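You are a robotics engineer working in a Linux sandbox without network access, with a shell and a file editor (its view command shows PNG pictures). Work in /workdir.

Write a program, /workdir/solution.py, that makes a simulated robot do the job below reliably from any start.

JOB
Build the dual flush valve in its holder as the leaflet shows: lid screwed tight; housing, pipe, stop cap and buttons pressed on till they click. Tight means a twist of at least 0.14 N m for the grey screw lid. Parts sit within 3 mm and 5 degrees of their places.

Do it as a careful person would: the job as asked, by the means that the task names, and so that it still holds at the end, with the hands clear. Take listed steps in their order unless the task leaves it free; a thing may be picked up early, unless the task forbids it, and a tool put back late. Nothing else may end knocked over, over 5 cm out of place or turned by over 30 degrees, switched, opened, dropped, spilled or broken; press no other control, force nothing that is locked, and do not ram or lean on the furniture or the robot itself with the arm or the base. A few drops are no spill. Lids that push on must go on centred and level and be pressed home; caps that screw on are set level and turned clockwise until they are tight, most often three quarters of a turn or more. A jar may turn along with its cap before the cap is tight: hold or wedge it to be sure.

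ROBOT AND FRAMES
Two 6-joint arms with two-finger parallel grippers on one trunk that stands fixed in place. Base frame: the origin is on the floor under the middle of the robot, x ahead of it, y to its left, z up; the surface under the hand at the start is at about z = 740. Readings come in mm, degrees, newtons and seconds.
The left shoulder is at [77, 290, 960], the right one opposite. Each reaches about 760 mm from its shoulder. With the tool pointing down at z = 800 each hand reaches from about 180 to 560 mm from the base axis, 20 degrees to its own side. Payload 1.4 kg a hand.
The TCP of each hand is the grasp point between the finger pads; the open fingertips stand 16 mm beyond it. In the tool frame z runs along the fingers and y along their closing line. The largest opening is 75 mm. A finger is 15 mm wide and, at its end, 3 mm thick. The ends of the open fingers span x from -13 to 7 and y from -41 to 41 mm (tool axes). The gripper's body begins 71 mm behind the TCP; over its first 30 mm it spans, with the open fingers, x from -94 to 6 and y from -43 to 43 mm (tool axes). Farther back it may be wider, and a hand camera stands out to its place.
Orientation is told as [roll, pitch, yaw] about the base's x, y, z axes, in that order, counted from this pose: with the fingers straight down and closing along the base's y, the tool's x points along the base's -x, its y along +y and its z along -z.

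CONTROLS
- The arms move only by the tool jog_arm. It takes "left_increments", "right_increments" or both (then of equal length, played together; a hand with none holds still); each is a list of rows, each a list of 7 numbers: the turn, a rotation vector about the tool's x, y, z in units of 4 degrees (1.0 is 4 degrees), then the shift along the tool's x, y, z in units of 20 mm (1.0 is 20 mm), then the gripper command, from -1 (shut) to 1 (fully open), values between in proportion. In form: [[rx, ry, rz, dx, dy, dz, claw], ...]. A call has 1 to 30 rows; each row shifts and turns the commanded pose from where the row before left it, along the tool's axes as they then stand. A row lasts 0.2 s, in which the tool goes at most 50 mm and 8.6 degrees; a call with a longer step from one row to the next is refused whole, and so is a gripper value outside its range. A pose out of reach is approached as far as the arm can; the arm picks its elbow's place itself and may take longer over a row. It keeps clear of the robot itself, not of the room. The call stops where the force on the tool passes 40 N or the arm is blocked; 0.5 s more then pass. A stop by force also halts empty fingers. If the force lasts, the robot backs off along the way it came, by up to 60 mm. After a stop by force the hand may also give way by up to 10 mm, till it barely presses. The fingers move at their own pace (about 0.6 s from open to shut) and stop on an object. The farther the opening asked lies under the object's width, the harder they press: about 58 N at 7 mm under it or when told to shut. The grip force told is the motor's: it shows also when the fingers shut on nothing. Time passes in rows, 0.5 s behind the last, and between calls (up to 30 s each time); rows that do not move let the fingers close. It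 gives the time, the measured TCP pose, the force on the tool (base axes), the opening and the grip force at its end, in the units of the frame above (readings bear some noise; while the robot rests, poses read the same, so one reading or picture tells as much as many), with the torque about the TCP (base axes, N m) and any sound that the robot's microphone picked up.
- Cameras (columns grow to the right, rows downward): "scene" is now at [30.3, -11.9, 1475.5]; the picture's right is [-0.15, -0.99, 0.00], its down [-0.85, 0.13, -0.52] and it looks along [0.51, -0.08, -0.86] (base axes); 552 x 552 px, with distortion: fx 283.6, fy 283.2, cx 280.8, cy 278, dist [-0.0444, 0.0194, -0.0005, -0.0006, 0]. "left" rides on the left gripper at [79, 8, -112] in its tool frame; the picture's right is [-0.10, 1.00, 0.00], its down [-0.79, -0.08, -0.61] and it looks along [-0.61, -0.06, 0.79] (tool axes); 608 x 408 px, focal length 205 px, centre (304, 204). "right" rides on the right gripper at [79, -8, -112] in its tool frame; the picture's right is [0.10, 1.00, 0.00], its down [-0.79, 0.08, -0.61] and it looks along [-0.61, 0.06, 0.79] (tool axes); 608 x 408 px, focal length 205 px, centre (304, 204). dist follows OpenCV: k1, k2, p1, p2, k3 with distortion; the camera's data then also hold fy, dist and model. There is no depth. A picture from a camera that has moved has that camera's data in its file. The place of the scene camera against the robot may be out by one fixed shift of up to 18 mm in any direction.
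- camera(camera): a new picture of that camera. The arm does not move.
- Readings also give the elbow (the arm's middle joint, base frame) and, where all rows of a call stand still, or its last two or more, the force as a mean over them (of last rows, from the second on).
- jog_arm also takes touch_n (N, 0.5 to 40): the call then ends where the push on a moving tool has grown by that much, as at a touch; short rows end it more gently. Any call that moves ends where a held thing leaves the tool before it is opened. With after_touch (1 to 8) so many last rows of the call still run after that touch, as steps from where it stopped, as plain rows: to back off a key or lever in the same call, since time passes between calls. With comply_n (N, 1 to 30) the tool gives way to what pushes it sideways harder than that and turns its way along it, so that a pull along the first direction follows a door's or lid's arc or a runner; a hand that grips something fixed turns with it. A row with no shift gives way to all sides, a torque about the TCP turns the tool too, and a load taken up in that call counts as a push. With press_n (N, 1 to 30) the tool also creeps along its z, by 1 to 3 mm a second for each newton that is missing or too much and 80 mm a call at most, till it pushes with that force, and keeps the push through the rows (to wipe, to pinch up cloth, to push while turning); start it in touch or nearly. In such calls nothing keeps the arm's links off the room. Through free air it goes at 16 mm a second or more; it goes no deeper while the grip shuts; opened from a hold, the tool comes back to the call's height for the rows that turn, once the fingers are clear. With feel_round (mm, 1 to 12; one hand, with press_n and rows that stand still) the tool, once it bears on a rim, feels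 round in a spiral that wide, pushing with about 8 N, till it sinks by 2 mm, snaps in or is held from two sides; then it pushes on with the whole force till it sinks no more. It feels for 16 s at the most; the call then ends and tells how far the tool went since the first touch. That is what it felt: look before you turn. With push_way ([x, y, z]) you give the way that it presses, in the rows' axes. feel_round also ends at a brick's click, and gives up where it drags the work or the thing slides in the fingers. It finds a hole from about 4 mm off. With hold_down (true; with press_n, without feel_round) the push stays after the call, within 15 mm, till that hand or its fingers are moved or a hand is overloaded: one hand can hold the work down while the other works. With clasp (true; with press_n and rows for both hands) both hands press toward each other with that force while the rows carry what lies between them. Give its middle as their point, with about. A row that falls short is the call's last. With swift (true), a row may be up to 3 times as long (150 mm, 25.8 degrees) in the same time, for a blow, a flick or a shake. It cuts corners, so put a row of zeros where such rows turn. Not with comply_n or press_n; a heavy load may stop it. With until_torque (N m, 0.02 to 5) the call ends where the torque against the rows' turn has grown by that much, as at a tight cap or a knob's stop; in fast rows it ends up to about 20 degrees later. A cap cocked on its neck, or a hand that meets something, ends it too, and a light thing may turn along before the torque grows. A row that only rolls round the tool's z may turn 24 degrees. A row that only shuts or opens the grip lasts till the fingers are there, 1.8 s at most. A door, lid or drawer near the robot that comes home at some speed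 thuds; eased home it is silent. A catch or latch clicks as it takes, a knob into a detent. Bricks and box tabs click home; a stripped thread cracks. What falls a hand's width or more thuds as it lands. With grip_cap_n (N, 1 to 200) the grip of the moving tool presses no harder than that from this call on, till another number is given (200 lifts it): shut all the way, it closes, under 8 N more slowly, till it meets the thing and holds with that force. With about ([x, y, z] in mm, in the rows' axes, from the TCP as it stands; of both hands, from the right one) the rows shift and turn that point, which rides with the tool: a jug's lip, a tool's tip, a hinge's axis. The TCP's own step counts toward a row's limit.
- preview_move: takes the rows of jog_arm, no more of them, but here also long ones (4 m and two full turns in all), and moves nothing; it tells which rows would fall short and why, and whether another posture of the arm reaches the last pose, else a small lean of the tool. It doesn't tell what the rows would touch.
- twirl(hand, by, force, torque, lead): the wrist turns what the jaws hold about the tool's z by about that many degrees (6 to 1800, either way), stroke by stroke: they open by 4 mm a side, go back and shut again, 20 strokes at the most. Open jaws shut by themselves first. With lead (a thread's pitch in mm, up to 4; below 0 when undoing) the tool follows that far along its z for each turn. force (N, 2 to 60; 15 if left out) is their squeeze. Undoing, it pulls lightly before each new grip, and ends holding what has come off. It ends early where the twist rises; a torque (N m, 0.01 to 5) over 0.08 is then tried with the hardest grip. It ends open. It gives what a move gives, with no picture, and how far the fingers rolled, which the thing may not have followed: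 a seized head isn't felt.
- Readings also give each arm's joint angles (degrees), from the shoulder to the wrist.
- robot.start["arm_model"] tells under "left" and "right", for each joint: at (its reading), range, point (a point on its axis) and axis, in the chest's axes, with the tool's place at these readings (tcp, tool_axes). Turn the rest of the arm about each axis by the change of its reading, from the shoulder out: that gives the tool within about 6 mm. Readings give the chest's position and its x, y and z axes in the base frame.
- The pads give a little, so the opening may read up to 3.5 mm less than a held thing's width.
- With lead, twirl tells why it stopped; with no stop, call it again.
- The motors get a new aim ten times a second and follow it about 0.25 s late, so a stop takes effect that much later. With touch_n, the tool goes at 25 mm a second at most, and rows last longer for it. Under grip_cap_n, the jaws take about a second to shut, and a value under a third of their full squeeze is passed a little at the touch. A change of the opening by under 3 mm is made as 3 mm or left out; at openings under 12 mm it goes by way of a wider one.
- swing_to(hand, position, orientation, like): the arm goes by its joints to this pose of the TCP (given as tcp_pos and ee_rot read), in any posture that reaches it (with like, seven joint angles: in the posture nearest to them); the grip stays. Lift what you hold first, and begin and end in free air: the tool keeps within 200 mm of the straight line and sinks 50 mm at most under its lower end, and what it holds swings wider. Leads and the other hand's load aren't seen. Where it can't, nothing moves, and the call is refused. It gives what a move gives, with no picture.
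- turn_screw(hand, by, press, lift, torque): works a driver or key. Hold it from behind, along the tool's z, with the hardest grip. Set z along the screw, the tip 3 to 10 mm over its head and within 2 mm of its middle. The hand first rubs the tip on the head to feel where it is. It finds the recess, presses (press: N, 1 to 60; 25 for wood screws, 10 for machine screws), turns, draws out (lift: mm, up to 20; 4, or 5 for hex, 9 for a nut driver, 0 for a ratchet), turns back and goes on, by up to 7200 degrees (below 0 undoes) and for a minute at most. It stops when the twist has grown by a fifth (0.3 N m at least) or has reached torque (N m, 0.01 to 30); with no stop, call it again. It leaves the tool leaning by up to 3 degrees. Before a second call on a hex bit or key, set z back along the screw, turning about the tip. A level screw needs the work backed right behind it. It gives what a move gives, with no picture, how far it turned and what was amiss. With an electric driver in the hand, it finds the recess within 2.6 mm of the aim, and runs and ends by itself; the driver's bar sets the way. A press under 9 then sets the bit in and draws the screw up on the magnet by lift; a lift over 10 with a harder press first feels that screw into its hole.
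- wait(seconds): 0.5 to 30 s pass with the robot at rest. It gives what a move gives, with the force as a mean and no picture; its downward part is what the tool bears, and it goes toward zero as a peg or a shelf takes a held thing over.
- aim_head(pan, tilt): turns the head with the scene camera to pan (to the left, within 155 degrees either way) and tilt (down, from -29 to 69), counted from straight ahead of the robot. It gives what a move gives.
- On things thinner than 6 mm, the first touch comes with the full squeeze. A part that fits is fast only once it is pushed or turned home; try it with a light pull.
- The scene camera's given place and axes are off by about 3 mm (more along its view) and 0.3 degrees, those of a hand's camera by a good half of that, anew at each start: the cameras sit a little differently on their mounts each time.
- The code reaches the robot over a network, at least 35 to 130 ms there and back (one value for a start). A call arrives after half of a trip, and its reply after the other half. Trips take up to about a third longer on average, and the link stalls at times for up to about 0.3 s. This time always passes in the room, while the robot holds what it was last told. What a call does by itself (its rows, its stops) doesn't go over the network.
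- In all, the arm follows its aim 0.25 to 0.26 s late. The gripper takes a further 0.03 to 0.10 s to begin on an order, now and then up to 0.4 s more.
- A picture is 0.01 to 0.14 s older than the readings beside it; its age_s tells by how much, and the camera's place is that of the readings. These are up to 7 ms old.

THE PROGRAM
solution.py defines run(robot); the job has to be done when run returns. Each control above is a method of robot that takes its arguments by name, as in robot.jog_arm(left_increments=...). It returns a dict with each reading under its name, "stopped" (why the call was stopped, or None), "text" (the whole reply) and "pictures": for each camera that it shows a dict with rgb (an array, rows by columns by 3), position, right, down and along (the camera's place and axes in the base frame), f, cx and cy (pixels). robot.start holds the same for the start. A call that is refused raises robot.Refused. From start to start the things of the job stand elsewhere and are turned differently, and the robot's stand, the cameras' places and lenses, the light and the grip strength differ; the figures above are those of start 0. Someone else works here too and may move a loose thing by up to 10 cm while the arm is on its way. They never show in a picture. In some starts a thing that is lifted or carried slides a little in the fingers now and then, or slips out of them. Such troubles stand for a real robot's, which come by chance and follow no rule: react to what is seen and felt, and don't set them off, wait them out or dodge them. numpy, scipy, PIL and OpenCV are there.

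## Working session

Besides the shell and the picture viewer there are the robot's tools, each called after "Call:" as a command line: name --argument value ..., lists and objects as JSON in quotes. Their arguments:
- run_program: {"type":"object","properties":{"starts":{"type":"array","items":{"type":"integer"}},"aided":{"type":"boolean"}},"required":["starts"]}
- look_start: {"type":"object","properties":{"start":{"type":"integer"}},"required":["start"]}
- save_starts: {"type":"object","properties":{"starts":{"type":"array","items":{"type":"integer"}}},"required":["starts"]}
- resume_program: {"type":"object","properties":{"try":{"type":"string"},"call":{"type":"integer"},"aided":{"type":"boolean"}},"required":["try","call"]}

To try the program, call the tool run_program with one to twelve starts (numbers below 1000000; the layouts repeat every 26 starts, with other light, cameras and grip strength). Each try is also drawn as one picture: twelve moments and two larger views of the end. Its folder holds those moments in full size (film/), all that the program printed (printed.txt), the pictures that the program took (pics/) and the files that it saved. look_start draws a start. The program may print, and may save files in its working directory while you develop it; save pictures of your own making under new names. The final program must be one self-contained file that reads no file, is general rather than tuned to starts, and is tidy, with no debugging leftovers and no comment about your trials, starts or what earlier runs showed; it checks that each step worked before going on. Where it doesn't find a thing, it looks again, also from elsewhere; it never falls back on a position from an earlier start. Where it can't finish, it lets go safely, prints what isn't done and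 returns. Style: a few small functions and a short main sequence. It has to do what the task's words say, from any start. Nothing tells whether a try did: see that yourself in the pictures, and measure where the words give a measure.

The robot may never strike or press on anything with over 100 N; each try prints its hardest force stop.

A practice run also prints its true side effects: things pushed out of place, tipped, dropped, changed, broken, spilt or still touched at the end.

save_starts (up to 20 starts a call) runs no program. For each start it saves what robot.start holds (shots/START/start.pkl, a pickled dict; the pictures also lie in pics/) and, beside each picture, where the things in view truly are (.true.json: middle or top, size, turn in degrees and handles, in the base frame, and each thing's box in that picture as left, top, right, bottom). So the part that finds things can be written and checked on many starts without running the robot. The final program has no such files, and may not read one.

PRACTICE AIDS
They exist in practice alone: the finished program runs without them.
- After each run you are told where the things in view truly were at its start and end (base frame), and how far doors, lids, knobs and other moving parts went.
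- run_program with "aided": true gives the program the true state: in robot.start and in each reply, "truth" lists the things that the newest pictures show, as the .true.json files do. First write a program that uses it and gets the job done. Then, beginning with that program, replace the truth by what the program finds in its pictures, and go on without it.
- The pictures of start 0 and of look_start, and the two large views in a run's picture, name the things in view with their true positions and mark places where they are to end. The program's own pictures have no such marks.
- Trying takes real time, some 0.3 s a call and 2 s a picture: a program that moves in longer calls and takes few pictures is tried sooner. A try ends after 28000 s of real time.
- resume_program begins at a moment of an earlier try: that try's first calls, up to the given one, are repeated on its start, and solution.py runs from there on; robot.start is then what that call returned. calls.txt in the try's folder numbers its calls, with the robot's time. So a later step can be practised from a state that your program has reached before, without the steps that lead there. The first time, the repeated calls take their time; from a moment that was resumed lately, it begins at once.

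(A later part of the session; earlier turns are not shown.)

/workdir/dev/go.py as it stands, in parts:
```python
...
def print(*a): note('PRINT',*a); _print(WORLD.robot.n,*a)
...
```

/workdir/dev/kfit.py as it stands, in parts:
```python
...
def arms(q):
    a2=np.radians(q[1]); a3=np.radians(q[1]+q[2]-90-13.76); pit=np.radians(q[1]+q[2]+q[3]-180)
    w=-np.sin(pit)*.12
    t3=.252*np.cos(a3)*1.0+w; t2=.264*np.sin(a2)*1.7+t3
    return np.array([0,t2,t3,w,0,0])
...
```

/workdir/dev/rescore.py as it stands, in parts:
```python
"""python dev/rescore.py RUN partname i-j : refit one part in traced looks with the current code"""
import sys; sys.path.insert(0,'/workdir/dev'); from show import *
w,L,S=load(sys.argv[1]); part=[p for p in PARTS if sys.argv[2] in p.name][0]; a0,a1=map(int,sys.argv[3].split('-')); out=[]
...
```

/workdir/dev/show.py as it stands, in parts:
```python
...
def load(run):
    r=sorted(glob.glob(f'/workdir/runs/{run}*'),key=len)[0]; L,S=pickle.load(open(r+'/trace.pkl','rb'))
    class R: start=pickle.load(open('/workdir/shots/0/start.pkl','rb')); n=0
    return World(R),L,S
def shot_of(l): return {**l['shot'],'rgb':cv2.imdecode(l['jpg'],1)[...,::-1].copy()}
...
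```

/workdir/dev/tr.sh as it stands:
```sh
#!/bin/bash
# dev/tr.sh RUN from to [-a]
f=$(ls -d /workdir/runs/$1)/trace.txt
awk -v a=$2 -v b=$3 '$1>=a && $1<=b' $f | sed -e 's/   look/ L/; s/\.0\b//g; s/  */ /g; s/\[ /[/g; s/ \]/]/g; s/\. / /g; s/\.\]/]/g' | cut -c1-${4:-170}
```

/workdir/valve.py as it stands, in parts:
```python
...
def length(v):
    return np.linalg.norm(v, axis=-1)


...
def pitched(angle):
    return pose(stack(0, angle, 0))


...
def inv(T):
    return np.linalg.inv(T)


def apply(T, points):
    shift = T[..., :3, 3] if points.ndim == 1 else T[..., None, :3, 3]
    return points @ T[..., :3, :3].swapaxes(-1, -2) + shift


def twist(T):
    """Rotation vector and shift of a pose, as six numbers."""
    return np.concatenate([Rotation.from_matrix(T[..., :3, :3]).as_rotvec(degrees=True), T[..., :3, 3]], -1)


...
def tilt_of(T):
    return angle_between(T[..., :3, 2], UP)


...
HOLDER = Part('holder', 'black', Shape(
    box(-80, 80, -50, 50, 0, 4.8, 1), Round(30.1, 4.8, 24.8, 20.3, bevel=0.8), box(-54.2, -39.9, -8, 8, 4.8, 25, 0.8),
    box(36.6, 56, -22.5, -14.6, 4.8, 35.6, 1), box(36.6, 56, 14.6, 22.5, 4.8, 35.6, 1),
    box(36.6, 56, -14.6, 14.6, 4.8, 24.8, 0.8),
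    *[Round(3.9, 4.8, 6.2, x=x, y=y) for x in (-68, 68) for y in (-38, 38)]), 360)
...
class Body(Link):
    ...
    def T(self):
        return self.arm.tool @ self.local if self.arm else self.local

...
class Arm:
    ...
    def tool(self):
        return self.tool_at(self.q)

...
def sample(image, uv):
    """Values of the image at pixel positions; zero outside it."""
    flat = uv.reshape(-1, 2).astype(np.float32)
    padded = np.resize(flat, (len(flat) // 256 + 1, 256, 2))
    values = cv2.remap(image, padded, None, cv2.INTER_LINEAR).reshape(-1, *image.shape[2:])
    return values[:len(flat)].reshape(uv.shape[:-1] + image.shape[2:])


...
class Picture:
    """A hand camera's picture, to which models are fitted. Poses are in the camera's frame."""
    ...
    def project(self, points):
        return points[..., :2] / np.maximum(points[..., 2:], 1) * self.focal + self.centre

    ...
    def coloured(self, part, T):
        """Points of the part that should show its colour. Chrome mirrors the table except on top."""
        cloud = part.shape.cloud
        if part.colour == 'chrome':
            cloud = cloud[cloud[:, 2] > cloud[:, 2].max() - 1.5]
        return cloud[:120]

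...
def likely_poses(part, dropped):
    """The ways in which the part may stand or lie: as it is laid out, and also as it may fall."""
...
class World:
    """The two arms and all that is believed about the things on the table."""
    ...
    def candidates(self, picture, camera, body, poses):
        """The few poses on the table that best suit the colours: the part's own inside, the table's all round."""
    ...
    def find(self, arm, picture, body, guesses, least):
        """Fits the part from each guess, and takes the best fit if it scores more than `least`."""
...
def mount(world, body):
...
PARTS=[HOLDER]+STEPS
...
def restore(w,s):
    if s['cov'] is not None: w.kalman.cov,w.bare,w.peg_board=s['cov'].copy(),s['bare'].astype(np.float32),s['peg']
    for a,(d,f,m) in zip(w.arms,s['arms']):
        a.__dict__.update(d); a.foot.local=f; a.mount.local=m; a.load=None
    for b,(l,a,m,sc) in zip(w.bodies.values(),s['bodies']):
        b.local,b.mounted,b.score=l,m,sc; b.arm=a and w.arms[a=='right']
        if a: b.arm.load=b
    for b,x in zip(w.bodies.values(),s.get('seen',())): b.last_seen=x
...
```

View /workdir/v/a.png

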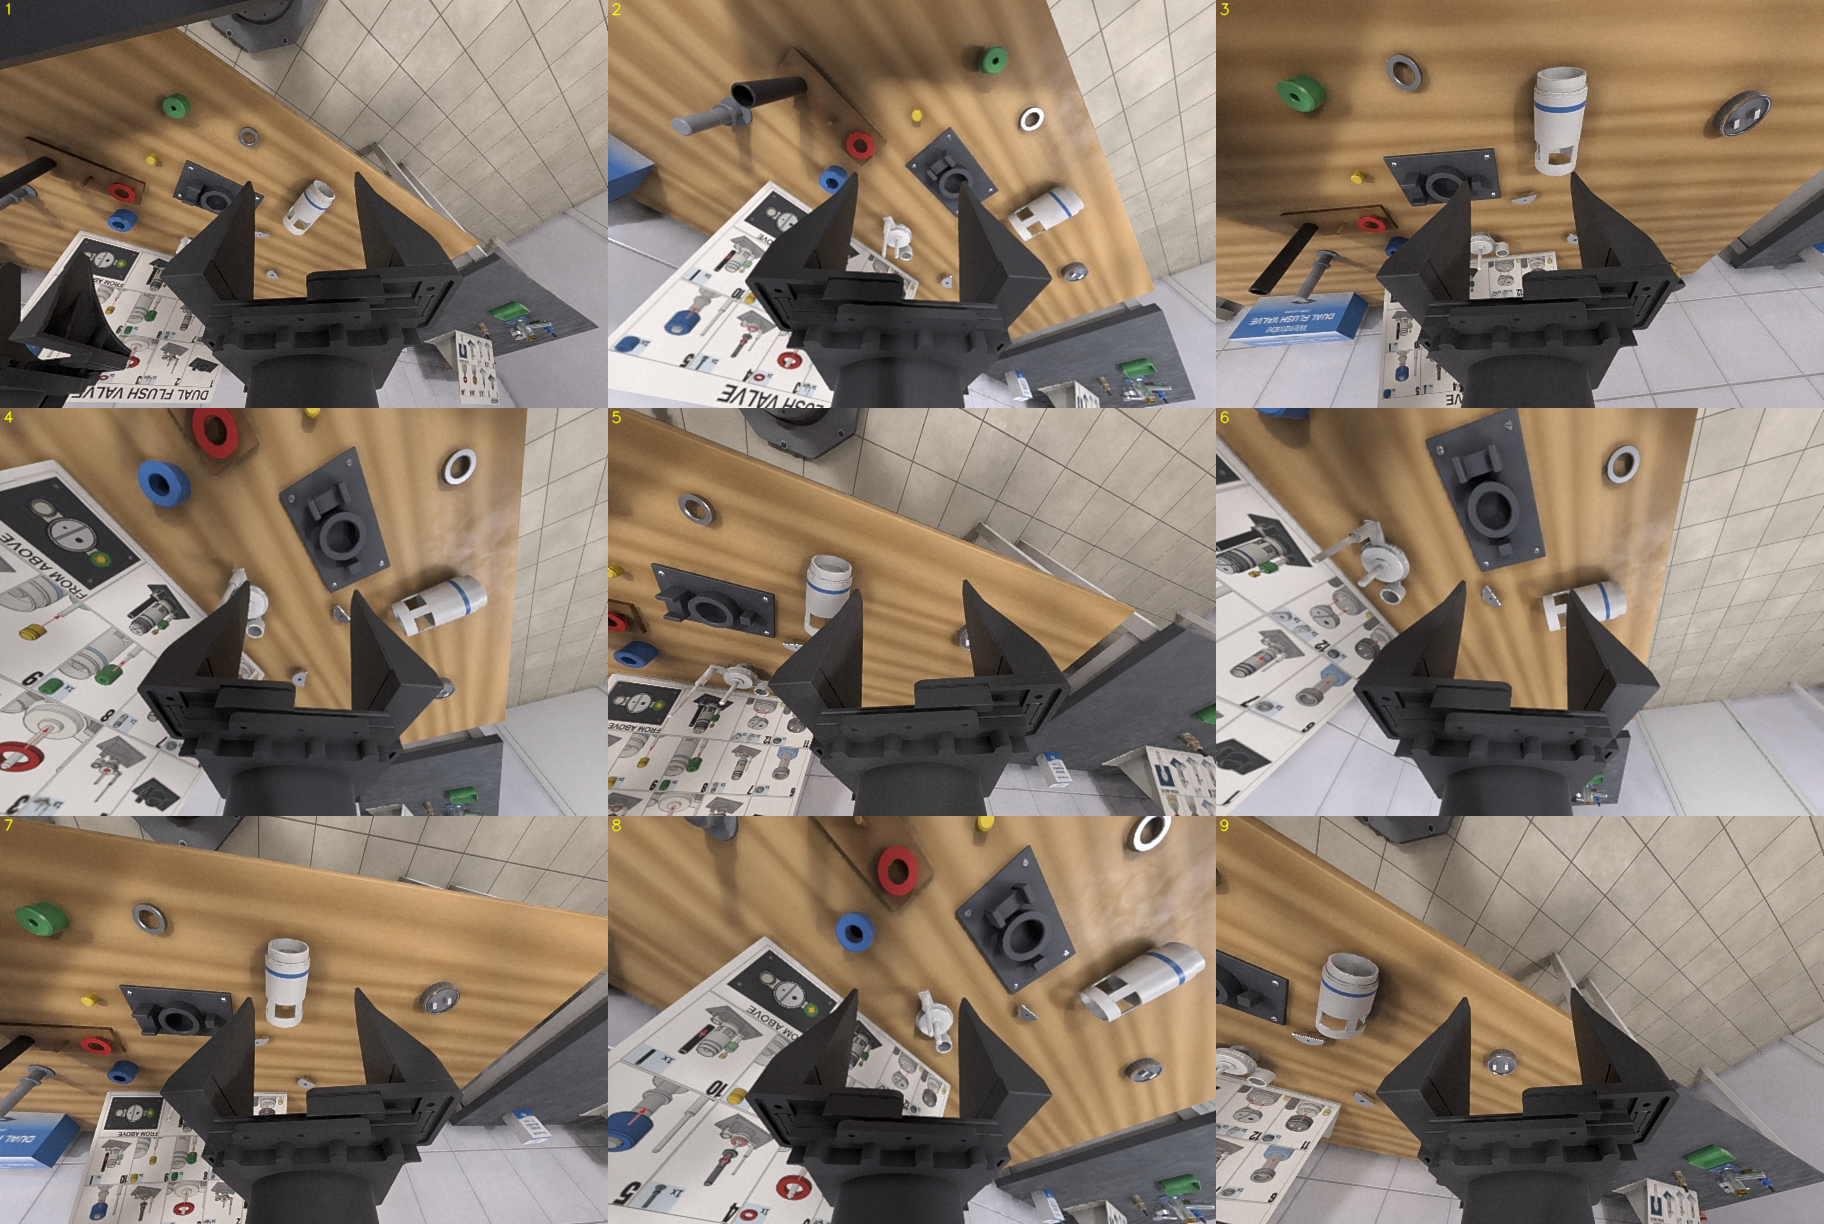

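```bash
cd /workdir && cat dev/rescore.py; cat > /tmp/h15.py <<'E'
import sys; sys.path.insert(0,'/workdir'); sys.path.insert(0,'/workdir/dev')
from show import *
w,L,S=load('024_start15')
for i,l in enumerate(L):
    restore(w,l['state']); a=w.arms[l['arm']=='right']; pic=Picture(shot_of(l),a); b=w.bodies[HOLDER]
    g=w.candidates(pic,a.tool@a.mount.local,b,likely_poses(HOLDER,False))
    w.kalman.cov=World(w.robot).kalman.cov
    r=w.find(a,pic,b,g,0.1)
    cam=a.tool@a.mount.local
    out=[]
    if b.known:
        p=pic.project(apply(inv(cam)@b.T,pic.coloured(HOLDER,b.T)))
        out=[(k,round(float(sample(v,p).mean()),2)) for k,v in pic.classes.items() if sample(v,p).mean()>0.03]
    print(i+1,len(g),r,round(b.score,2),b.known and b.T[:3,3],out)
E
python /tmp/h15.py; dev/tr.sh 022_start15 0 30 300 | head -5
```

```text
"""python dev/rescore.py RUN partname i-j : refit one part in traced looks with the current code"""
import sys; sys.path.insert(0,'/workdir/dev'); from show import *
w,L,S=load(sys.argv[1]); part=[p for p in PARTS if sys.argv[2] in p.name][0]; a0,a1=map(int,sys.argv[3].split('-')); out=[]
for i in range(a0,a1+1):
    l=L[i-1]; restore(w,l['state']); a=w.arms[l['arm']=='right']; pic=Picture(shot_of(l),a); cam=a.tool@a.mount.local; b=w.bodies[part]
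    if not b.known: continue
    f=pic.fit(part,inv(cam)@b.T,np.diag([.3]*3+[.5]*3),w.others([b],cam)); old=l['scores'].get(part.name)
    if f: out.append(f'{i}:{old or 0:.2f}>{f.score:.2f}')
print(' '.join(out))
1 0 False 0.0 False []
2 0 False 0.0 False []
3 6 True 0.56 [ 426.4 -132.5  740. ] [('wood', 0.05), ('black', 0.43), ('grey', 0.46), ('white', 0.06)]
4 2 True 0.56 [ 407.4 -133.7  740. ] [('black', 0.33), ('grey', 0.57), ('white', 0.08)]
5 6 True 0.42 [ 429.7 -170.9  740. ] [('black', 0.52), ('grey', 0.41), ('white', 0.05)]
6 1 True 0.57 [ 410.2 -135.6  740. ] [('black', 0.26), ('grey', 0.64), ('white', 0.09)]
7 6 True 0.47 [ 409.4 -157.3  740. ] [('black', 0.54), ('grey', 0.39), ('white', 0.04)]
8 1 True 0.17 [ 447.5 -120.2  740. ] [('black', 0.35), ('grey', 0.55), ('white', 0.08)]
9 0 False 0.0 False []
```

```bash
cd /workdir && dev/tr.sh 024_start8 74 90 190; python dev/show.py 024_start8 28-31 -z; echo; grep -n "state\|PRINT\|TROUBLE" runs/024_start23/trace.txt | cut -c1-150
```

```text
74 p27 L valve seat 0.81 base 0.65 gap 17 off [0.1 0.2 0.5] err [-8.8 -3.5 0.2] true [497, -203, 806] 0 -90.00
74 p27 == state seal washer
74 p27 plan seal washer right tilt 0 [0 0 5.5] False
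76 p28 L seal washer 0.99 base None gap 59 err [-9.5 -4.5 0.4] true [581, -407, 758] 0 -97.00
79 p29 L seal washer 0.91 base None gap 59 err [-9.4 -4.4 0.4] true [581, -407, 758] 0 -97.00
81 p30 L seal washer 0.91 base None gap 59 JUMP 5.78 err [-8.9 -4.1 0.4] true [575, -409, 758] 0 -94.00
84 p31 L seal washer None base None gap 41 err [-9.5 -3.7 -0.6] true [583, -409, 800] 1 -92.00
85 p31 said ['heard: thud', 'stopped in row 6 (right hand): the held thing left the tool; the commanded pose is now the measured one']
86 p31 PRINT Trying again: stopped in row 6 (right hand): the held thing left the tool; the commanded pose is now the measured one.

2:41 p17 == state valve seat
5:61 p26 PRINT Trying again: the valve seat is not where it was.
23:94 p37 == state seal washer
38:128 p46 PRINT Trying again: the seal washer does not sit right.
43:142 p49 PRINT Trying again: the fingers missed the seal washer.
44:188 p68 PRINT Trying again: the seal washer was not found.
45:234 p87 PRINT Trying again: the seal washer was not found.
46:280 p106 PRINT Trying again: the seal washer was not found.
47:326 p125 PRINT Trying again: the seal washer was not found.
48:329 p125 PRINT Stopped: the seal washer could not be mounted.
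49:329 p125 PRINT Not done: seal washer, lift tube, blue float, ring weight, housing, green float, stop cap, overflow pipe, screw lid, small button, l
```

View /workdir/v/a.png

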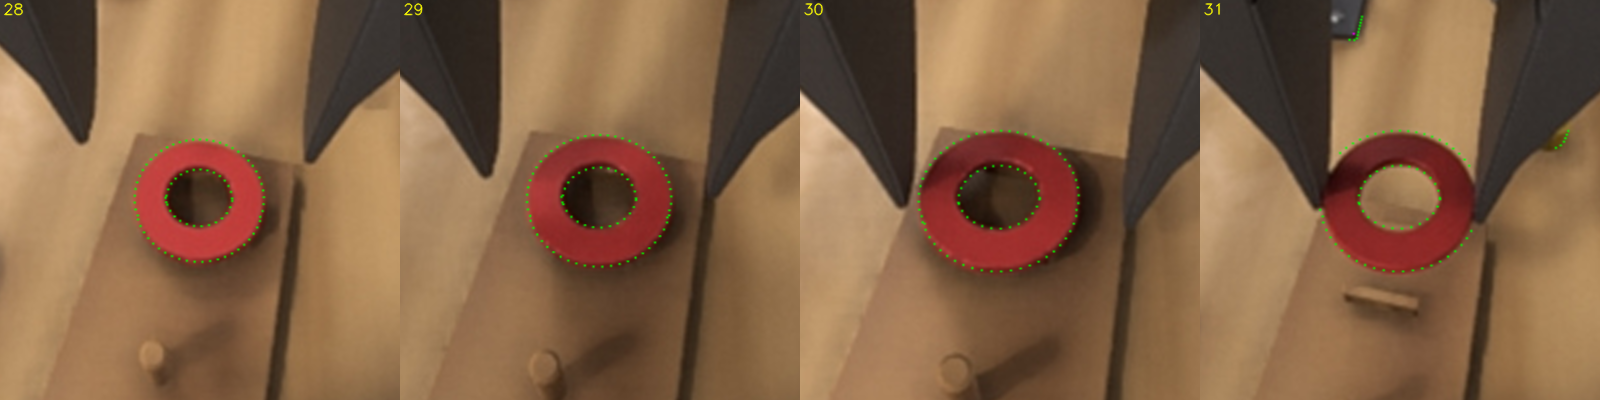

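```bash
cd /workdir && cat > /tmp/w8.py <<'E'
import sys; sys.path.insert(0,'/workdir'); sys.path.insert(0,'/workdir/dev')
from show import *
w,L,S=load(sys.argv[1]); part=[p for p in PARTS if sys.argv[2] in p.name][0]; a0,a1=map(int,sys.argv[3].split('-'))
for i in range(a0,a1+1):
    l=L[i-1]; restore(w,l['state']); a=w.arms[l['arm']=='right']; b=w.bodies[part]
    print(i,'in tool',twist(inv(a.tool)@b.T@pitched(180)),'q',a.q,'aim-q',a.aim-a.q,'way',a.way,'sag',a.sag)
E
python /tmp/w8.py 024_start8 washer 28-31; sed -n 76,86p runs/024_start8/calls.txt | cut -c1-200; dev/tr.sh 024_start23 41 62 170;  dev/tr.sh 024_start23 94 143 170; python dev/show.py 024_start23 26 43-49 -z
```

```text
28 in tool [-0.   0.6 89.9 -1.8 -0.4 58.3] q [-7.5 69.  34.3 75.3  0.8 98.3] aim-q [-0.3  1.6 -0.9  0.3  0.4  0.6] way [-1.  1. -1.  1.  1.  1.] sag [-0.1 -0.3 -0.4  0.3  0.2  0.1]
29 in tool [-0.1  0.3 90.  -1.7  0.7 34.2] q [-7.4 70.1 37.5 71.1  0.4 98.2] aim-q [-0.4  1.3 -0.3  0.2  0.6  0.6] way [-1.  1. -1.  1.  1.  1.] sag [-0.1 -0.3  0.7 -0.5  0.1  0.1]
30 in tool [ 0.1  0.3 89.9 -0.4  4.9 15. ] q [-7.4 70.6 41.1 67.1  0.4 98.3] aim-q [-0.4  1.7 -1.4  1.   0.5  0.5] way [-1.  1. -1.  1.  1.  1.] sag [-0.1 -0.1  0.2 -0.2  0.1  0. ]
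31 in tool [ 0.2  0.2 89.8 -0.8  0.1 15.2] q [-7.4 70.4 31.6 76.3  0.5 98.3] aim-q [-0.4 -1.4  1.  -0.4  0.5  0.6] way [-1. -1. -1.  1.  1.  1.] sag [-0.1 -0.1  0.2 -0.2  0.1  0. ]
76 201.6 s camera
77 204.5 s jog_arm
78 206.9 s jog_arm
79 206.9 s camera
80 209.5 s jog_arm
81 209.6 s camera
82 212.0 s jog_arm
83 214.0 s jog_arm
84 214.0 s camera
85 217.4 s jog_arm
86 218.2 s swing_to
41 p17 [('holder', 0.79), ('valve sea', 0), ('seal wash', 1.02, [-4, 1, 0]), ('lift tube', 0.78, [-4, 2, -1]), ('blue floa', 0.97, [-3, 1, -0]), ('ring weig', 0.87, [-4, 
41 p17 == state valve seat
59 p25 plan valve seat left tilt 0 [0 -0 52] False
61 p26 L valve seat 0.00 base None gap 24 err [-93 24.9 -0.7] true [447, 565, 798] 0 -160.00
61 p26 PRINT Trying again: the valve seat is not where it was.
94 p37 L valve seat 0.76 base 0.63 gap 17 off [0.1 0 0.6] err [-2.3 2.3 0.3] true [447, 147, 806] 0 -90.00
94 p37 == state seal washer
94 p37 plan seal washer left tilt 7 [0 0 6.3] False
96 p38 L seal washer 0.93 base None gap 59 err [-2.6 2.2 0.2] true [478, 11, 758] 0 -100.00
99 p39 L seal washer 0.77 base 0.88 gap 59 err [-2.7 1.9 0.2] true [478, 11, 758] 0 -100.00
101 p40 L seal washer 0.79 base None gap 59 JUMP 5.37 err [-2.9 1.6 0.2] true [473, 11, 758] 0 -96.00
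104 p41 L seal washer None base 0.86 gap 41 err [-2.8 1.9 0.3] true [477, 9, 788] 0 -98.00
107 p42 L seal washer None base 0.73 gap 41 off [-2.9 -1.1 66.2] err [-2.1 2.2 0] true [444, 149, 846] 1 97.00
108 p42 settle [0 -1.8 54.4] x1
109 p43 L seal washer None base 0.72 gap 41 off [0.1 -1.7 54.6] err [-2.1 2.6 0.5] true [447, 148, 834] 0 97.00
110 p43 slide [0.5 -0.2 19.4]
111 p43 settle [0.7 -0.5 10.2] x1
112 p44 L seal washer None base 0.79 gap 42 off [0.5 -0.3 9.8] err [-2.6 3 -0.4] true [448, 149, 790] 0 97.00
113 p44 settle [2.7 -1.2 4.1] x1
126 p45 L seal washer 0.88 base 0.71 gap 56 off [-0.3 0.1 -0.6] err [-2.3 2.4 -0.9] true [447, 150, 780] 0 97.00
128 p46 L seal washer 0.92 base 0.76 gap 56 off [-0.3 0 -0.8] err [-2.2 2.4 -1] true [447, 150, 780] 0 97.00
128 p46 PRINT Trying again: the seal washer does not sit right.
131 p46 plan seal washer left tilt 7 [-0 0 6.3] False
133 p47 L seal washer 0.70 base 0.81 gap 59 off [-0.6 0.1 -1.1] err [-2.6 2.5 -1.3] true [447, 150, 780] 0 97.00
135 p48 L seal washer 0.93 base 0.79 gap 59 off [-0.5 -0.2 -1.3] err [-2.5 2.3 -1.5] true [447, 150, 780] 0 97.00
140 p49 L seal washer 0.93 base 0.79 gap 59 off [-0.4 -0.3 -1.4] err [-2.4 2.3 -1.7] true [447, 150, 780] 0 97.00
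142 p49 PRINT Trying again: the fingers missed the seal washer.
```

View /workdir/v/a.png

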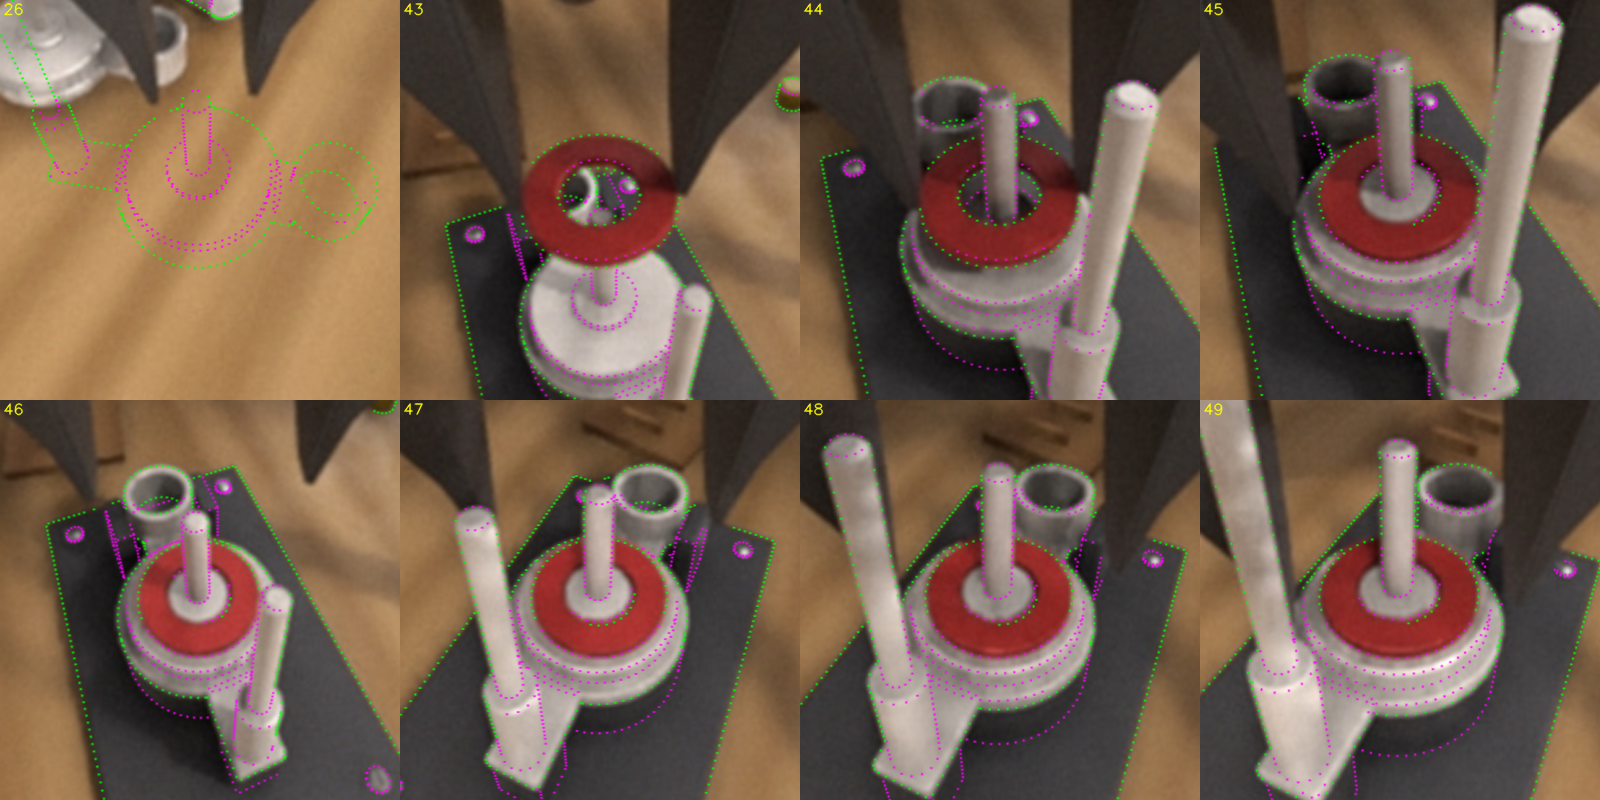

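```bash
cd /workdir && grep -n "state\|PRINT\|TROUBLE" runs/024_start17/trace.txt | cut -c1-150; dev/tr.sh 024_start17 112 150 170; grep -h "left the tool" runs/02[24]*/printed.txt; grep -c JUMP runs/02[24]*/trace.txt
```

```text
2:42 p17 == state valve seat
19:75 p27 == state seal washer
34:114 p36 == state lift tube
41:126 p40 PRINT Trying again: stopped in row 5 (left hand): the held thing left the tool; the commanded pose is now the measured one.
67:188 p58 == state blue float
86:221 p69 == state ring weight
106:258 p81 == state housing
128:297 p92 == state green float
130:321 p102 PRINT Trying again: there is no clear way for the arm.
132:324 p102 PRINT Trying again: there is no clear way for the arm.
134:326 p102 PRINT Trying again: there is no clear way for the arm.
136:328 p102 PRINT Trying again: there is no clear way for the arm.
138:330 p102 PRINT Trying again: there is no clear way for the arm.
140:332 p102 PRINT Trying again: there is no clear way for the arm.
141:334 p102 PRINT Stopped: the green float could not be mounted.
142:334 p102 PRINT Not done: green float, stop cap, overflow pipe, screw lid, small button, large button
112 p35 L seal washer 0.84 base 0.83 gap 56 off [-0.4 0.3 -0.5] err [-4.2 3.1 -0.7] true [422, -69, 780] 0 53.00
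114 p36 L seal washer 0.97 base 0.86 gap 56 off [-0.3 0.2 -0.6] err [-4.2 3 -0.8] true [422, -69, 780] 0 53.00
114 p36 == state lift tube
114 p36 plan lift tube left tilt 112 [0 0 51] [268.4 45.4]
117 p37 L lift tube 0.78 base None gap 36 err [-5.8 2.7 0.7] true [516, 56, 755] 96 -46.00
119 p38 L lift tube 0.77 base None gap 36 err [-5.8 2.7 0.6] true [516, 56, 755] 96 -46.00
121 p39 L lift tube 0.75 base None gap 36 err [-5 1.8 0.6] true [515, 57, 755] 96 -46.00
124 p40 L lift tube 0.75 base None gap 19 err [-6.1 2.3 0.7] true [514, 57, 783] 97 -46.00
125 p40 said ['stopped in row 5 (left hand): the held thing left the tool; the commanded pose is now the measured one']
126 p40 PRINT Trying again: stopped in row 5 (left hand): the held thing left the tool; the commanded pose is now the measured one.
133 p42 L lift tube None base None gap 0 err [-5.2 2 -0.4] true [539, 90, 756] 97 -46.00
133 p42 plan lift tube left tilt 112 [0 0 51] [264.6 44.2]
135 p43 L lift tube 0.82 base None gap 36 err [-5.4 2.3 -0.4] true [539, 90, 756] 97 -46.00
138 p44 L lift tube 0.81 base None gap 36 err [-5.3 2.2 -0.4] true [539, 90, 756] 97 -46.00
144 p45 L lift tube 0.79 base None gap 36 err [-5.3 2.1 -0.3] true [539, 90, 756] 97 -46.00
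147 p46 L lift tube 0.77 base None gap 19 err [-5.8 1.8 0.3] true [538, 91, 788] 97 -46.00
149 p47 L lift tube 0.76 base 0.65 gap 19 JUMP 11.95 err [-5.1 1.9 -0.4] true [284, 9, 787] 94 -163.00
98 Trying again: stopped in row 4 (right hand): the held thing left the tool; the commanded pose is now the measured one.
126 Trying again: stopped in row 5 (left hand): the held thing left the tool; the commanded pose is now the measured one.
152 Trying again: stopped in row 5 (right hand): the held thing left the tool; the commanded pose is now the measured one.
86 Trying again: stopped in row 6 (right hand): the held thing left the tool; the commanded pose is now the measured one.
runs/022_start1/trace.txt:3
runs/022_start13/trace.txt:3
runs/022_start15/trace.txt:7
runs/022_start5/trace.txt:1
runs/024_start1/trace.txt:2
runs/024_start13/trace.txt:3
runs/024_start15/trace.txt:0
runs/024_start17/trace.txt:8
runs/024_start23/trace.txt:1
runs/024_start4/trace.txt:2
runs/024_start5/trace.txt:1
runs/024_start8/trace.txt:1
```

```bash
cd /workdir && grep -H "JUMP" runs/024*/trace.txt | sed -e 's/runs.024_start//; s/.trace.txt//; s/   look/ L/; s/\.0\b//g; s/  */ /g; s/\[ /[/g; s/ \]/]/g; s/\. / /g; s/\.\]/]/g' | cut -c1-150
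```

```text
1:250 p79 L housing 0.65 base None gap 73 JUMP 3.03 err [2 12.6 0.1] true [428, -490, 769] 90 -171.00
1:385 p116 L green float 0.76 base 0.86 gap 28 JUMP 3.57 off [0.4 -2.7 62.6] err [-11.6 13.2 0.4] true [446, -4, 881] 1 92.00
13:41 p17 L valve seat 0.78 base 0.77 gap 7 JUMP 3.67 off [-5.9 -0.7 31.4] err [7.9 -1.3 -0.4] true [492, -54, 838] 1 -90.00
13:44 p18 L valve seat 0.78 base 0.76 gap 7 JUMP 3.04 off [2.2 1.2 22.3] err [8.3 -1.7 0.5] true [499, -51, 828] 0 -90.00
13:298 p91 L housing 0.57 base 0.71 gap 56 JUMP 10.46 off [1.3 -9.2 6.3] err [7.8 -4.6 -2.4] true [498, -51, 836] 1 -88.00
17:55 p22 L valve seat 0.85 base 0.58 gap 7 JUMP 4.28 off [-1.3 -2.9 35] err [-4.1 2.1 -0] true [419, -73, 841] 1 -135.00
17:58 p23 L valve seat 0.84 base 0.62 gap 7 JUMP 3.59 off [2.1 -3.3 23.3] err [-4.3 2.5 0.2] true [422, -74, 829] 0 -135.00
17:149 p47 L lift tube 0.76 base 0.65 gap 19 JUMP 11.95 err [-5.1 1.9 -0.4] true [284, 9, 787] 94 -163.00
17:159 p48 L lift tube 0.80 base None gap 36 JUMP 5.82 err [-5.6 0.1 -0.7] true [289, 0, 756] 97 -166.00
17:170 p52 L lift tube 0.61 base 0.85 gap 19 JUMP 13.54 off [-0.8 -4.8 53.8] err [-3.2 -2 -11.1] true [419, -62, 893] 3 32.00
17:172 p53 L lift tube 0.71 base None gap 19 JUMP 18.95 off [-1.5 14.7 58.8] err [-4.8 3.5 -2.3] true [423, -64, 889] 11 32.00
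17:233 p74 L ring weight 0.82 base 0.93 gap 32 JUMP 3.53 off [-0.4 -3.1 56.1] err [-3.7 1.9 0.1] true [421, -71, 900] 2 -166.00
17:272 p86 L housing 0.62 base 0.73 gap 56 JUMP 8.14 off [2 -4.5 124.2] err [-4.1 2.3 1.5] true [421, -70, 950] 5 135.00
23:101 p40 L seal washer 0.79 base None gap 59 JUMP 5.37 err [-2.9 1.6 0.2] true [473, 11, 758] 0 -96.00
4:91 p25 L valve seat 0.78 base 0.57 gap 7 JUMP 3.11 off [-1.7 -3.5 19.1] err [0.8 -4.1 1] true [395, -5, 824] 2 -91.00
4:106 p27 L valve seat 0.84 base 0.57 gap 7 JUMP 3.26 off [0.7 -4.8 19.6] err [0.7 -4.4 1.5] true [397, -6, 824] 3 -91.00
5:282 p91 L housing 0.66 base 0.81 gap 73 JUMP 7.58 err [-6 -1.4 0.3] true [345, -153, 769] 90 -174.00
8:81 p30 L seal washer 0.91 base None gap 59 JUMP 5.78 err [-8.9 -4.1 0.4] true [575, -409, 758] 0 -94.00
```

```bash
cd /workdir && dev/tr.sh 024_start13 262 312 150; python dev/show.py 024_start13 86 88 89 91 -z -r
```

```text
262 p82 L housing 0.54 base 0.51 gap 56 err [5.7 -1 0.5] true [437, -462, 805] 90 -79.00
267 p82 plan housing right tilt 38 [0 0 79.2] False
269 p83 L housing 0.47 base 0.48 gap 73 err [6.4 -2.1 -0.2] true [441, -461, 769] 90 119.00
271 p84 L housing 0.54 base 0.60 gap 73 err [5.8 -2.2 0] true [441, -461, 769] 90 119.00
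273 p85 L housing 0.54 base 0.54 gap 73 err [5.6 -2.3 0.2] true [441, -461, 769] 90 119.00
276 p86 L housing 0.59 base 0.47 gap 56 err [4.9 -1.8 0.6] true [443, -463, 807] 90 123.00
279 p87 L housing 0.65 base 0.77 gap 56 off [2.6 0.4 130.2] err [7.8 -1.1 1.6] true [499, -50, 956] 1 -88.00
280 p87 settle [1.6 0.3 114.8] x1
281 p88 L housing 0.65 base 0.78 gap 56 off [1.9 -0.6 114.5] err [7.4 -0.2 0.9] true [499, -52, 941] 1 -87.00
282 p88 slide [0.7 1.1 24.1]
283 p88 settle [-0.3 -0.8 12.5] x1
284 p89 L housing 0.53 base 0.68 gap 56 off [0.5 -0.1 12.8] err [8 -0.7 1.3] true [497, -51, 839] 1 -87.00
290 p89 settle [0.4 -0.2 8.7] x6
291 p90 L housing 0.54 base 0.74 gap 56 off [-0.1 -0.3 8.4] err [7.5 -0.4 0.9] true [497, -51, 835] 0 -88.00
297 p90 settle [0.8 0.2 9.1] x6
298 p91 L housing 0.57 base 0.71 gap 56 JUMP 10.46 off [1.3 -9.2 6.3] err [7.8 -4.6 -2.4] true [498, -51, 836] 1 -88.00
307 p91 settle [1.8 2 13.3] x9
308 p92 L housing 0.55 base 0.72 gap 56 off [1.4 2.3 15.5] err [7 -3.7 -2] true [499, -46, 845] 6 -88.00
309 p92 dip [1.5 5.8 14.5]
310 p93 L housing 0.38 base 0.60 gap 56 off [2 5.8 15.3] err [7.9 -2.8 -2.2] true [499, -45, 845] 5 -87.00
```

View /workdir/v/a.png

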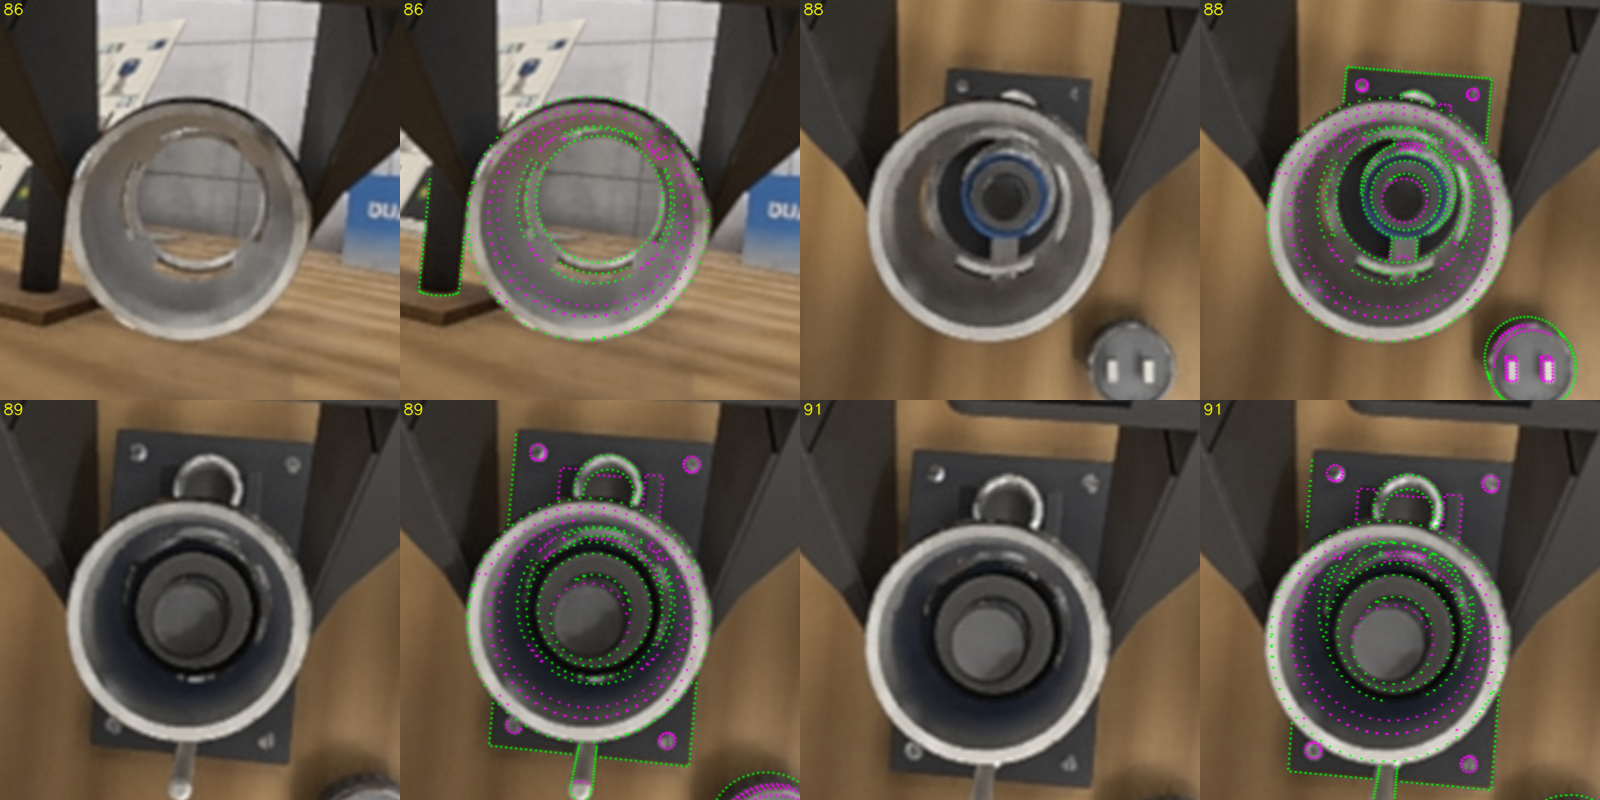

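```bash
cd /workdir && cat > dev/slides.py <<'E'
"""python dev/slides.py RUN...: changes of the held part's true centre in the tool frame, between looks"""
import sys,glob; sys.path.insert(0,'/workdir/dev'); from show import *
for run in sys.argv[1:]:
  for r in sorted(glob.glob(f'/workdir/runs/{run}*')):
    w,L,S=load(r.split('/')[-1]); prev=None
    for i,l in enumerate(L):
        restore(w,l['state']); a=w.arms[l['arm']=='right']; b=a.load
        if not b or b.part.name not in l['truth']: prev=None; continue
        t=l['truth'][b.part.name]; err=b.centre-t['centre']; loc=twist(b.local); c=apply(inv(a.tool),np.array(t['centre'],float))
        if prev and prev[0] is b:
            d=twist(b.local@inv(prev[2])); de=a.tool[:3,:3].T@(err-prev[1]); dc=apply(b.local,b.shape.middle)-apply(prev[2],b.shape.middle)
            if length(dc-de)>4 or length(d[:2])>3 or abs(tilt_of(b.T)-t['tilt'])>3:
                print(r.split('/')[-1][:11],i+1,b.part.name[:8],'est turn',d[:3],'est shift',dc,'d err',de,'tilt',round(tilt_of(b.T)),t['tilt'],'down',-a.tool[2,:3],'sc %.2f'%(l['scores'].get(b.part.name) or 0))
        prev=(b,err,b.local)
E
python dev/slides.py 024 | sed -e 's/  */ /g; s/\[ /[/g; s/ \]/]/g'
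```

```text
024_start1 15 valve se est turn [0.2 0.4 0.1] est shift [0.1 -0. 0.2] d err [-3.9 2.2 0.2] tilt 1 1 down [0.2 -0. 1.] sc 0.77
024_start1 29 seal was est turn [-0. 0. -0.] est shift [0. 0. 0.1] d err [2.9 -3.7 -0.1] tilt 0 0 down [0.1 0. 1.] sc 0.00
024_start1 38 lift tub est turn [0.1 -0.3 0.] est shift [0.1 -0. 0.3] d err [5.1 -4.7 1.6] tilt 0 0 down [-0.1 0. 1.] sc 0.77
024_start1 50 blue flo est turn [-0.1 -0.4 -0.] est shift [0.1 0. -0.4] d err [6.3 2.2 -2.5] tilt 1 1 down [0.4 0. 0.9] sc 0.84
024_start1 70 housing est turn [0.2 -0. -0.1] est shift [0.2 -0.1 -0.5] d err [-5.1 0.1 1.3] tilt 91 92 down [0.5 0. 0.9] sc 0.67
024_start1 75 housing est turn [-0.2 0.2 0.2] est shift [0.1 -0.1 0.3] d err [-2.1 2.5 3.9] tilt 0 1 down [-0.6 -0. 0.8] sc 0.63
024_start1 78 housing est turn [-0. -0.2 -0.1] est shift [-0.3 0.1 -0.3] d err [-6.5 12.6 1.6] tilt 89 89 down [0.8 0. 0.6] sc 0.60
024_start1 83 housing est turn [0.3 0.1 0.2] est shift [0.2 -0.2 0.2] d err [0.4 -12. -1.3] tilt 1 1 down [-0.6 0. 0.8] sc 0.63
024_start1 86 housing est turn [0.1 0.1 0.2] est shift [0. -0.1 0.] d err [4.1 2.3 -4.2] tilt 90 89 down [0.8 -0. 0.6] sc 0.64
024_start1 91 housing est turn [-0. -0.1 -0.3] est shift [0.2 0.1 0.] d err [3.4 4.7 1.9] tilt 1 0 down [-0.6 0. 0.8] sc 0.63
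024_start1 110 green fl est turn [-0. -7. 0.] est shift [-0.4 -0. 0.4] d err [-0.2 0.4 0.5] tilt 7 1 down [0.6 -0. 0.8] sc 0.84
024_start1 111 green fl est turn [-0.1 6.5 0.] est shift [0.5 0. -0.5] d err [-0.4 0. -0.1] tilt 6 6 down [0.5 -0. 0.8] sc 0.85
024_start1 116 green fl est turn [-0.1 -8.4 0.1] est shift [-0.8 0. 0.4] d err [-1.2 -0.5 -0.] tilt 8 1 down [0.6 -0. 0.8] sc 0.76
024_start1 117 green fl est turn [-0. 0.3 0.] est shift [0.3 0. -0.2] d err [0.1 -0.3 0.6] tilt 8 1 down [0.6 0. 0.8] sc 0.75
024_start1 118 green fl est turn [0.1 -0.2 0.] est shift [0.6 0. -1.] d err [0.5 0.8 -2.3] tilt 1 8 down [0.5 0. 0.9] sc 0.85
024_start1 125 stop cap est turn [0. -0.1 0.1] est shift [-0.2 0. -0.5] d err [-0.7 3.9 0.5] tilt 0 0 down [0.3 0. 1.] sc 0.90
024_start13 44 lift tub est turn [0. 0.3 0.] est shift [0. 0.1 -0.6] d err [-1.7 -1.2 3.3] tilt 1 1 down [0.9 0. 0.5] sc 0.76
024_start13 91 housing est turn [-0.2 -5.3 -0.2] est shift [-5.2 0.1 -0.2] d err [-5.3 0.4 0.1] tilt 5 1 down [-0.6 0. 0.8] sc 0.57
024_start13 92 housing est turn [0.1 -0.1 0.1] est shift [0.8 -0.1 -1.] d err [1. -0.8 0.3] tilt 1 6 down [-0.7 0. 0.7] sc 0.55
024_start13 95 housing est turn [1.1 -0. -0.2] est shift [1.3 -0.3 0.8] d err [-1. 2.3 -2.3] tilt 87 86 down [0.7 -0. 0.7] sc 0.54
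024_start17 52 lift tub est turn [0.4 -8.2 0.4] est shift [-9.3 -0.1 6.] d err [-10.2 1.1 4.3] tilt 9 3 down [-0.8 -0. 0.6] sc 0.61
024_start17 53 lift tub est turn [-0.2 12.3 -0.4] est shift [9.8 0.1 -0.8] d err [10.4 0.2 0.3] tilt 11 11 down [-0.9 -0. 0.5] sc 0.71
024_start17 86 housing est turn [0.2 4.5 0.2] est shift [3.7 0. -0.6] d err [1.7 2.1 -0.] tilt 4 5 down [-0.6 -0. 0.8] sc 0.62
024_start4 15 valve se est turn [0. 0.5 -0.] est shift [0.5 0.1 -0.3] d err [-2.4 -3. -0.7] tilt 1 1 down [-0. 0. 1.] sc 0.73
024_start4 41 seal was est turn [-0. 0. -0.] est shift [0.6 0. -0.1] d err [-0.7 -2.8 -25.] tilt 4 3 down [0.1 0.1 1.] sc 0.00
024_start5 89 housing est turn [-0. 0. -0.] est shift [0. 0. -0.1] d err [20. 1.4 -14.] tilt 1 40 down [0.7 -0. 0.7] sc 0.11
024_start5 90 housing est turn [0. 0. 0.] est shift [0. -0. 0.] d err [31.8 14.9 -3.4] tilt 93 60 down [-0.7 0. 0.7] sc 0.07
```

```bash
cd /workdir && dev/tr.sh 024_start5 250 282 150; python dev/show.py 024_start5 87-90 -r; python /tmp/w8.py 024_start5 housing 88-90
```

```text
252 p85 L housing 0.62 base 0.81 gap 73 err [-6.1 -2 -0.1] true [348, -166, 769] 90 -160.00
254 p86 L housing 0.62 base 0.80 gap 73 err [-6.1 -1.9 0.1] true [348, -166, 769] 90 -160.00
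256 p87 L housing 0.65 base 0.80 gap 73 err [-6.1 -1.9 0.2] true [348, -166, 769] 90 -160.00
259 p88 L housing 0.59 base 0.81 gap 57 err [-6.4 -1.6 0.5] true [351, -167, 803] 90 -165.00
262 p89 L housing 0.11 base None gap 58 off [-2.3 -2.2 123.1] err [-19.3 -21.9 -3.4] true [508, -132, 954] 40 -131.00
262 p89 PRINT Trying again: the housing is not where it was.
267 p90 L housing 0.07 base 0.77 gap 57 err [-4.1 -2.9 22.2] true [348, -157, 793] 60 79.00
280 p90 plan housing right tilt 45 [-0 0 80.8] False
282 p91 L housing 0.66 base 0.81 gap 73 JUMP 7.58 err [-6 -1.4 0.3] true [345, -153, 769] 90 -174.00
88 in tool [-11.   43.9 -27.9  56.6  -0.5  67.6] q [ -7.4  44.1 106.8  52.7  40.7 -63.7] aim-q [-0.4 -1.3  0.2  1.5  1.1 -0.2] way [-1. -1.  1.  1.  1. -1.] sag [-0.2 -0.3  0.  -0.4  0.6  0. ]
89 in tool [-11.   43.9 -27.9  56.6  -0.4  67.5] q [ 8.9 19.5 87.3 42.2 35.4 38. ] aim-q [ 0.   0.7 -1.3 -0.6 -0.2  0.4] way [ 1.  1. -1. -1. -1.  1.] sag [-0.2 -0.3  0.  -0.4  0.6  0. ]
90 in tool [-11.   43.9 -27.8  56.6  -0.5  67.5] q [ -9.4  35.  124.1  33.8  48.  -79. ] aim-q [-0.2  1.2  0.6 -0.4 -2.  -0.6] way [-1.  1.  1. -1.  1. -1.] sag [-0.2 -0.3  0.  -0.4  0.6  0. ]
```

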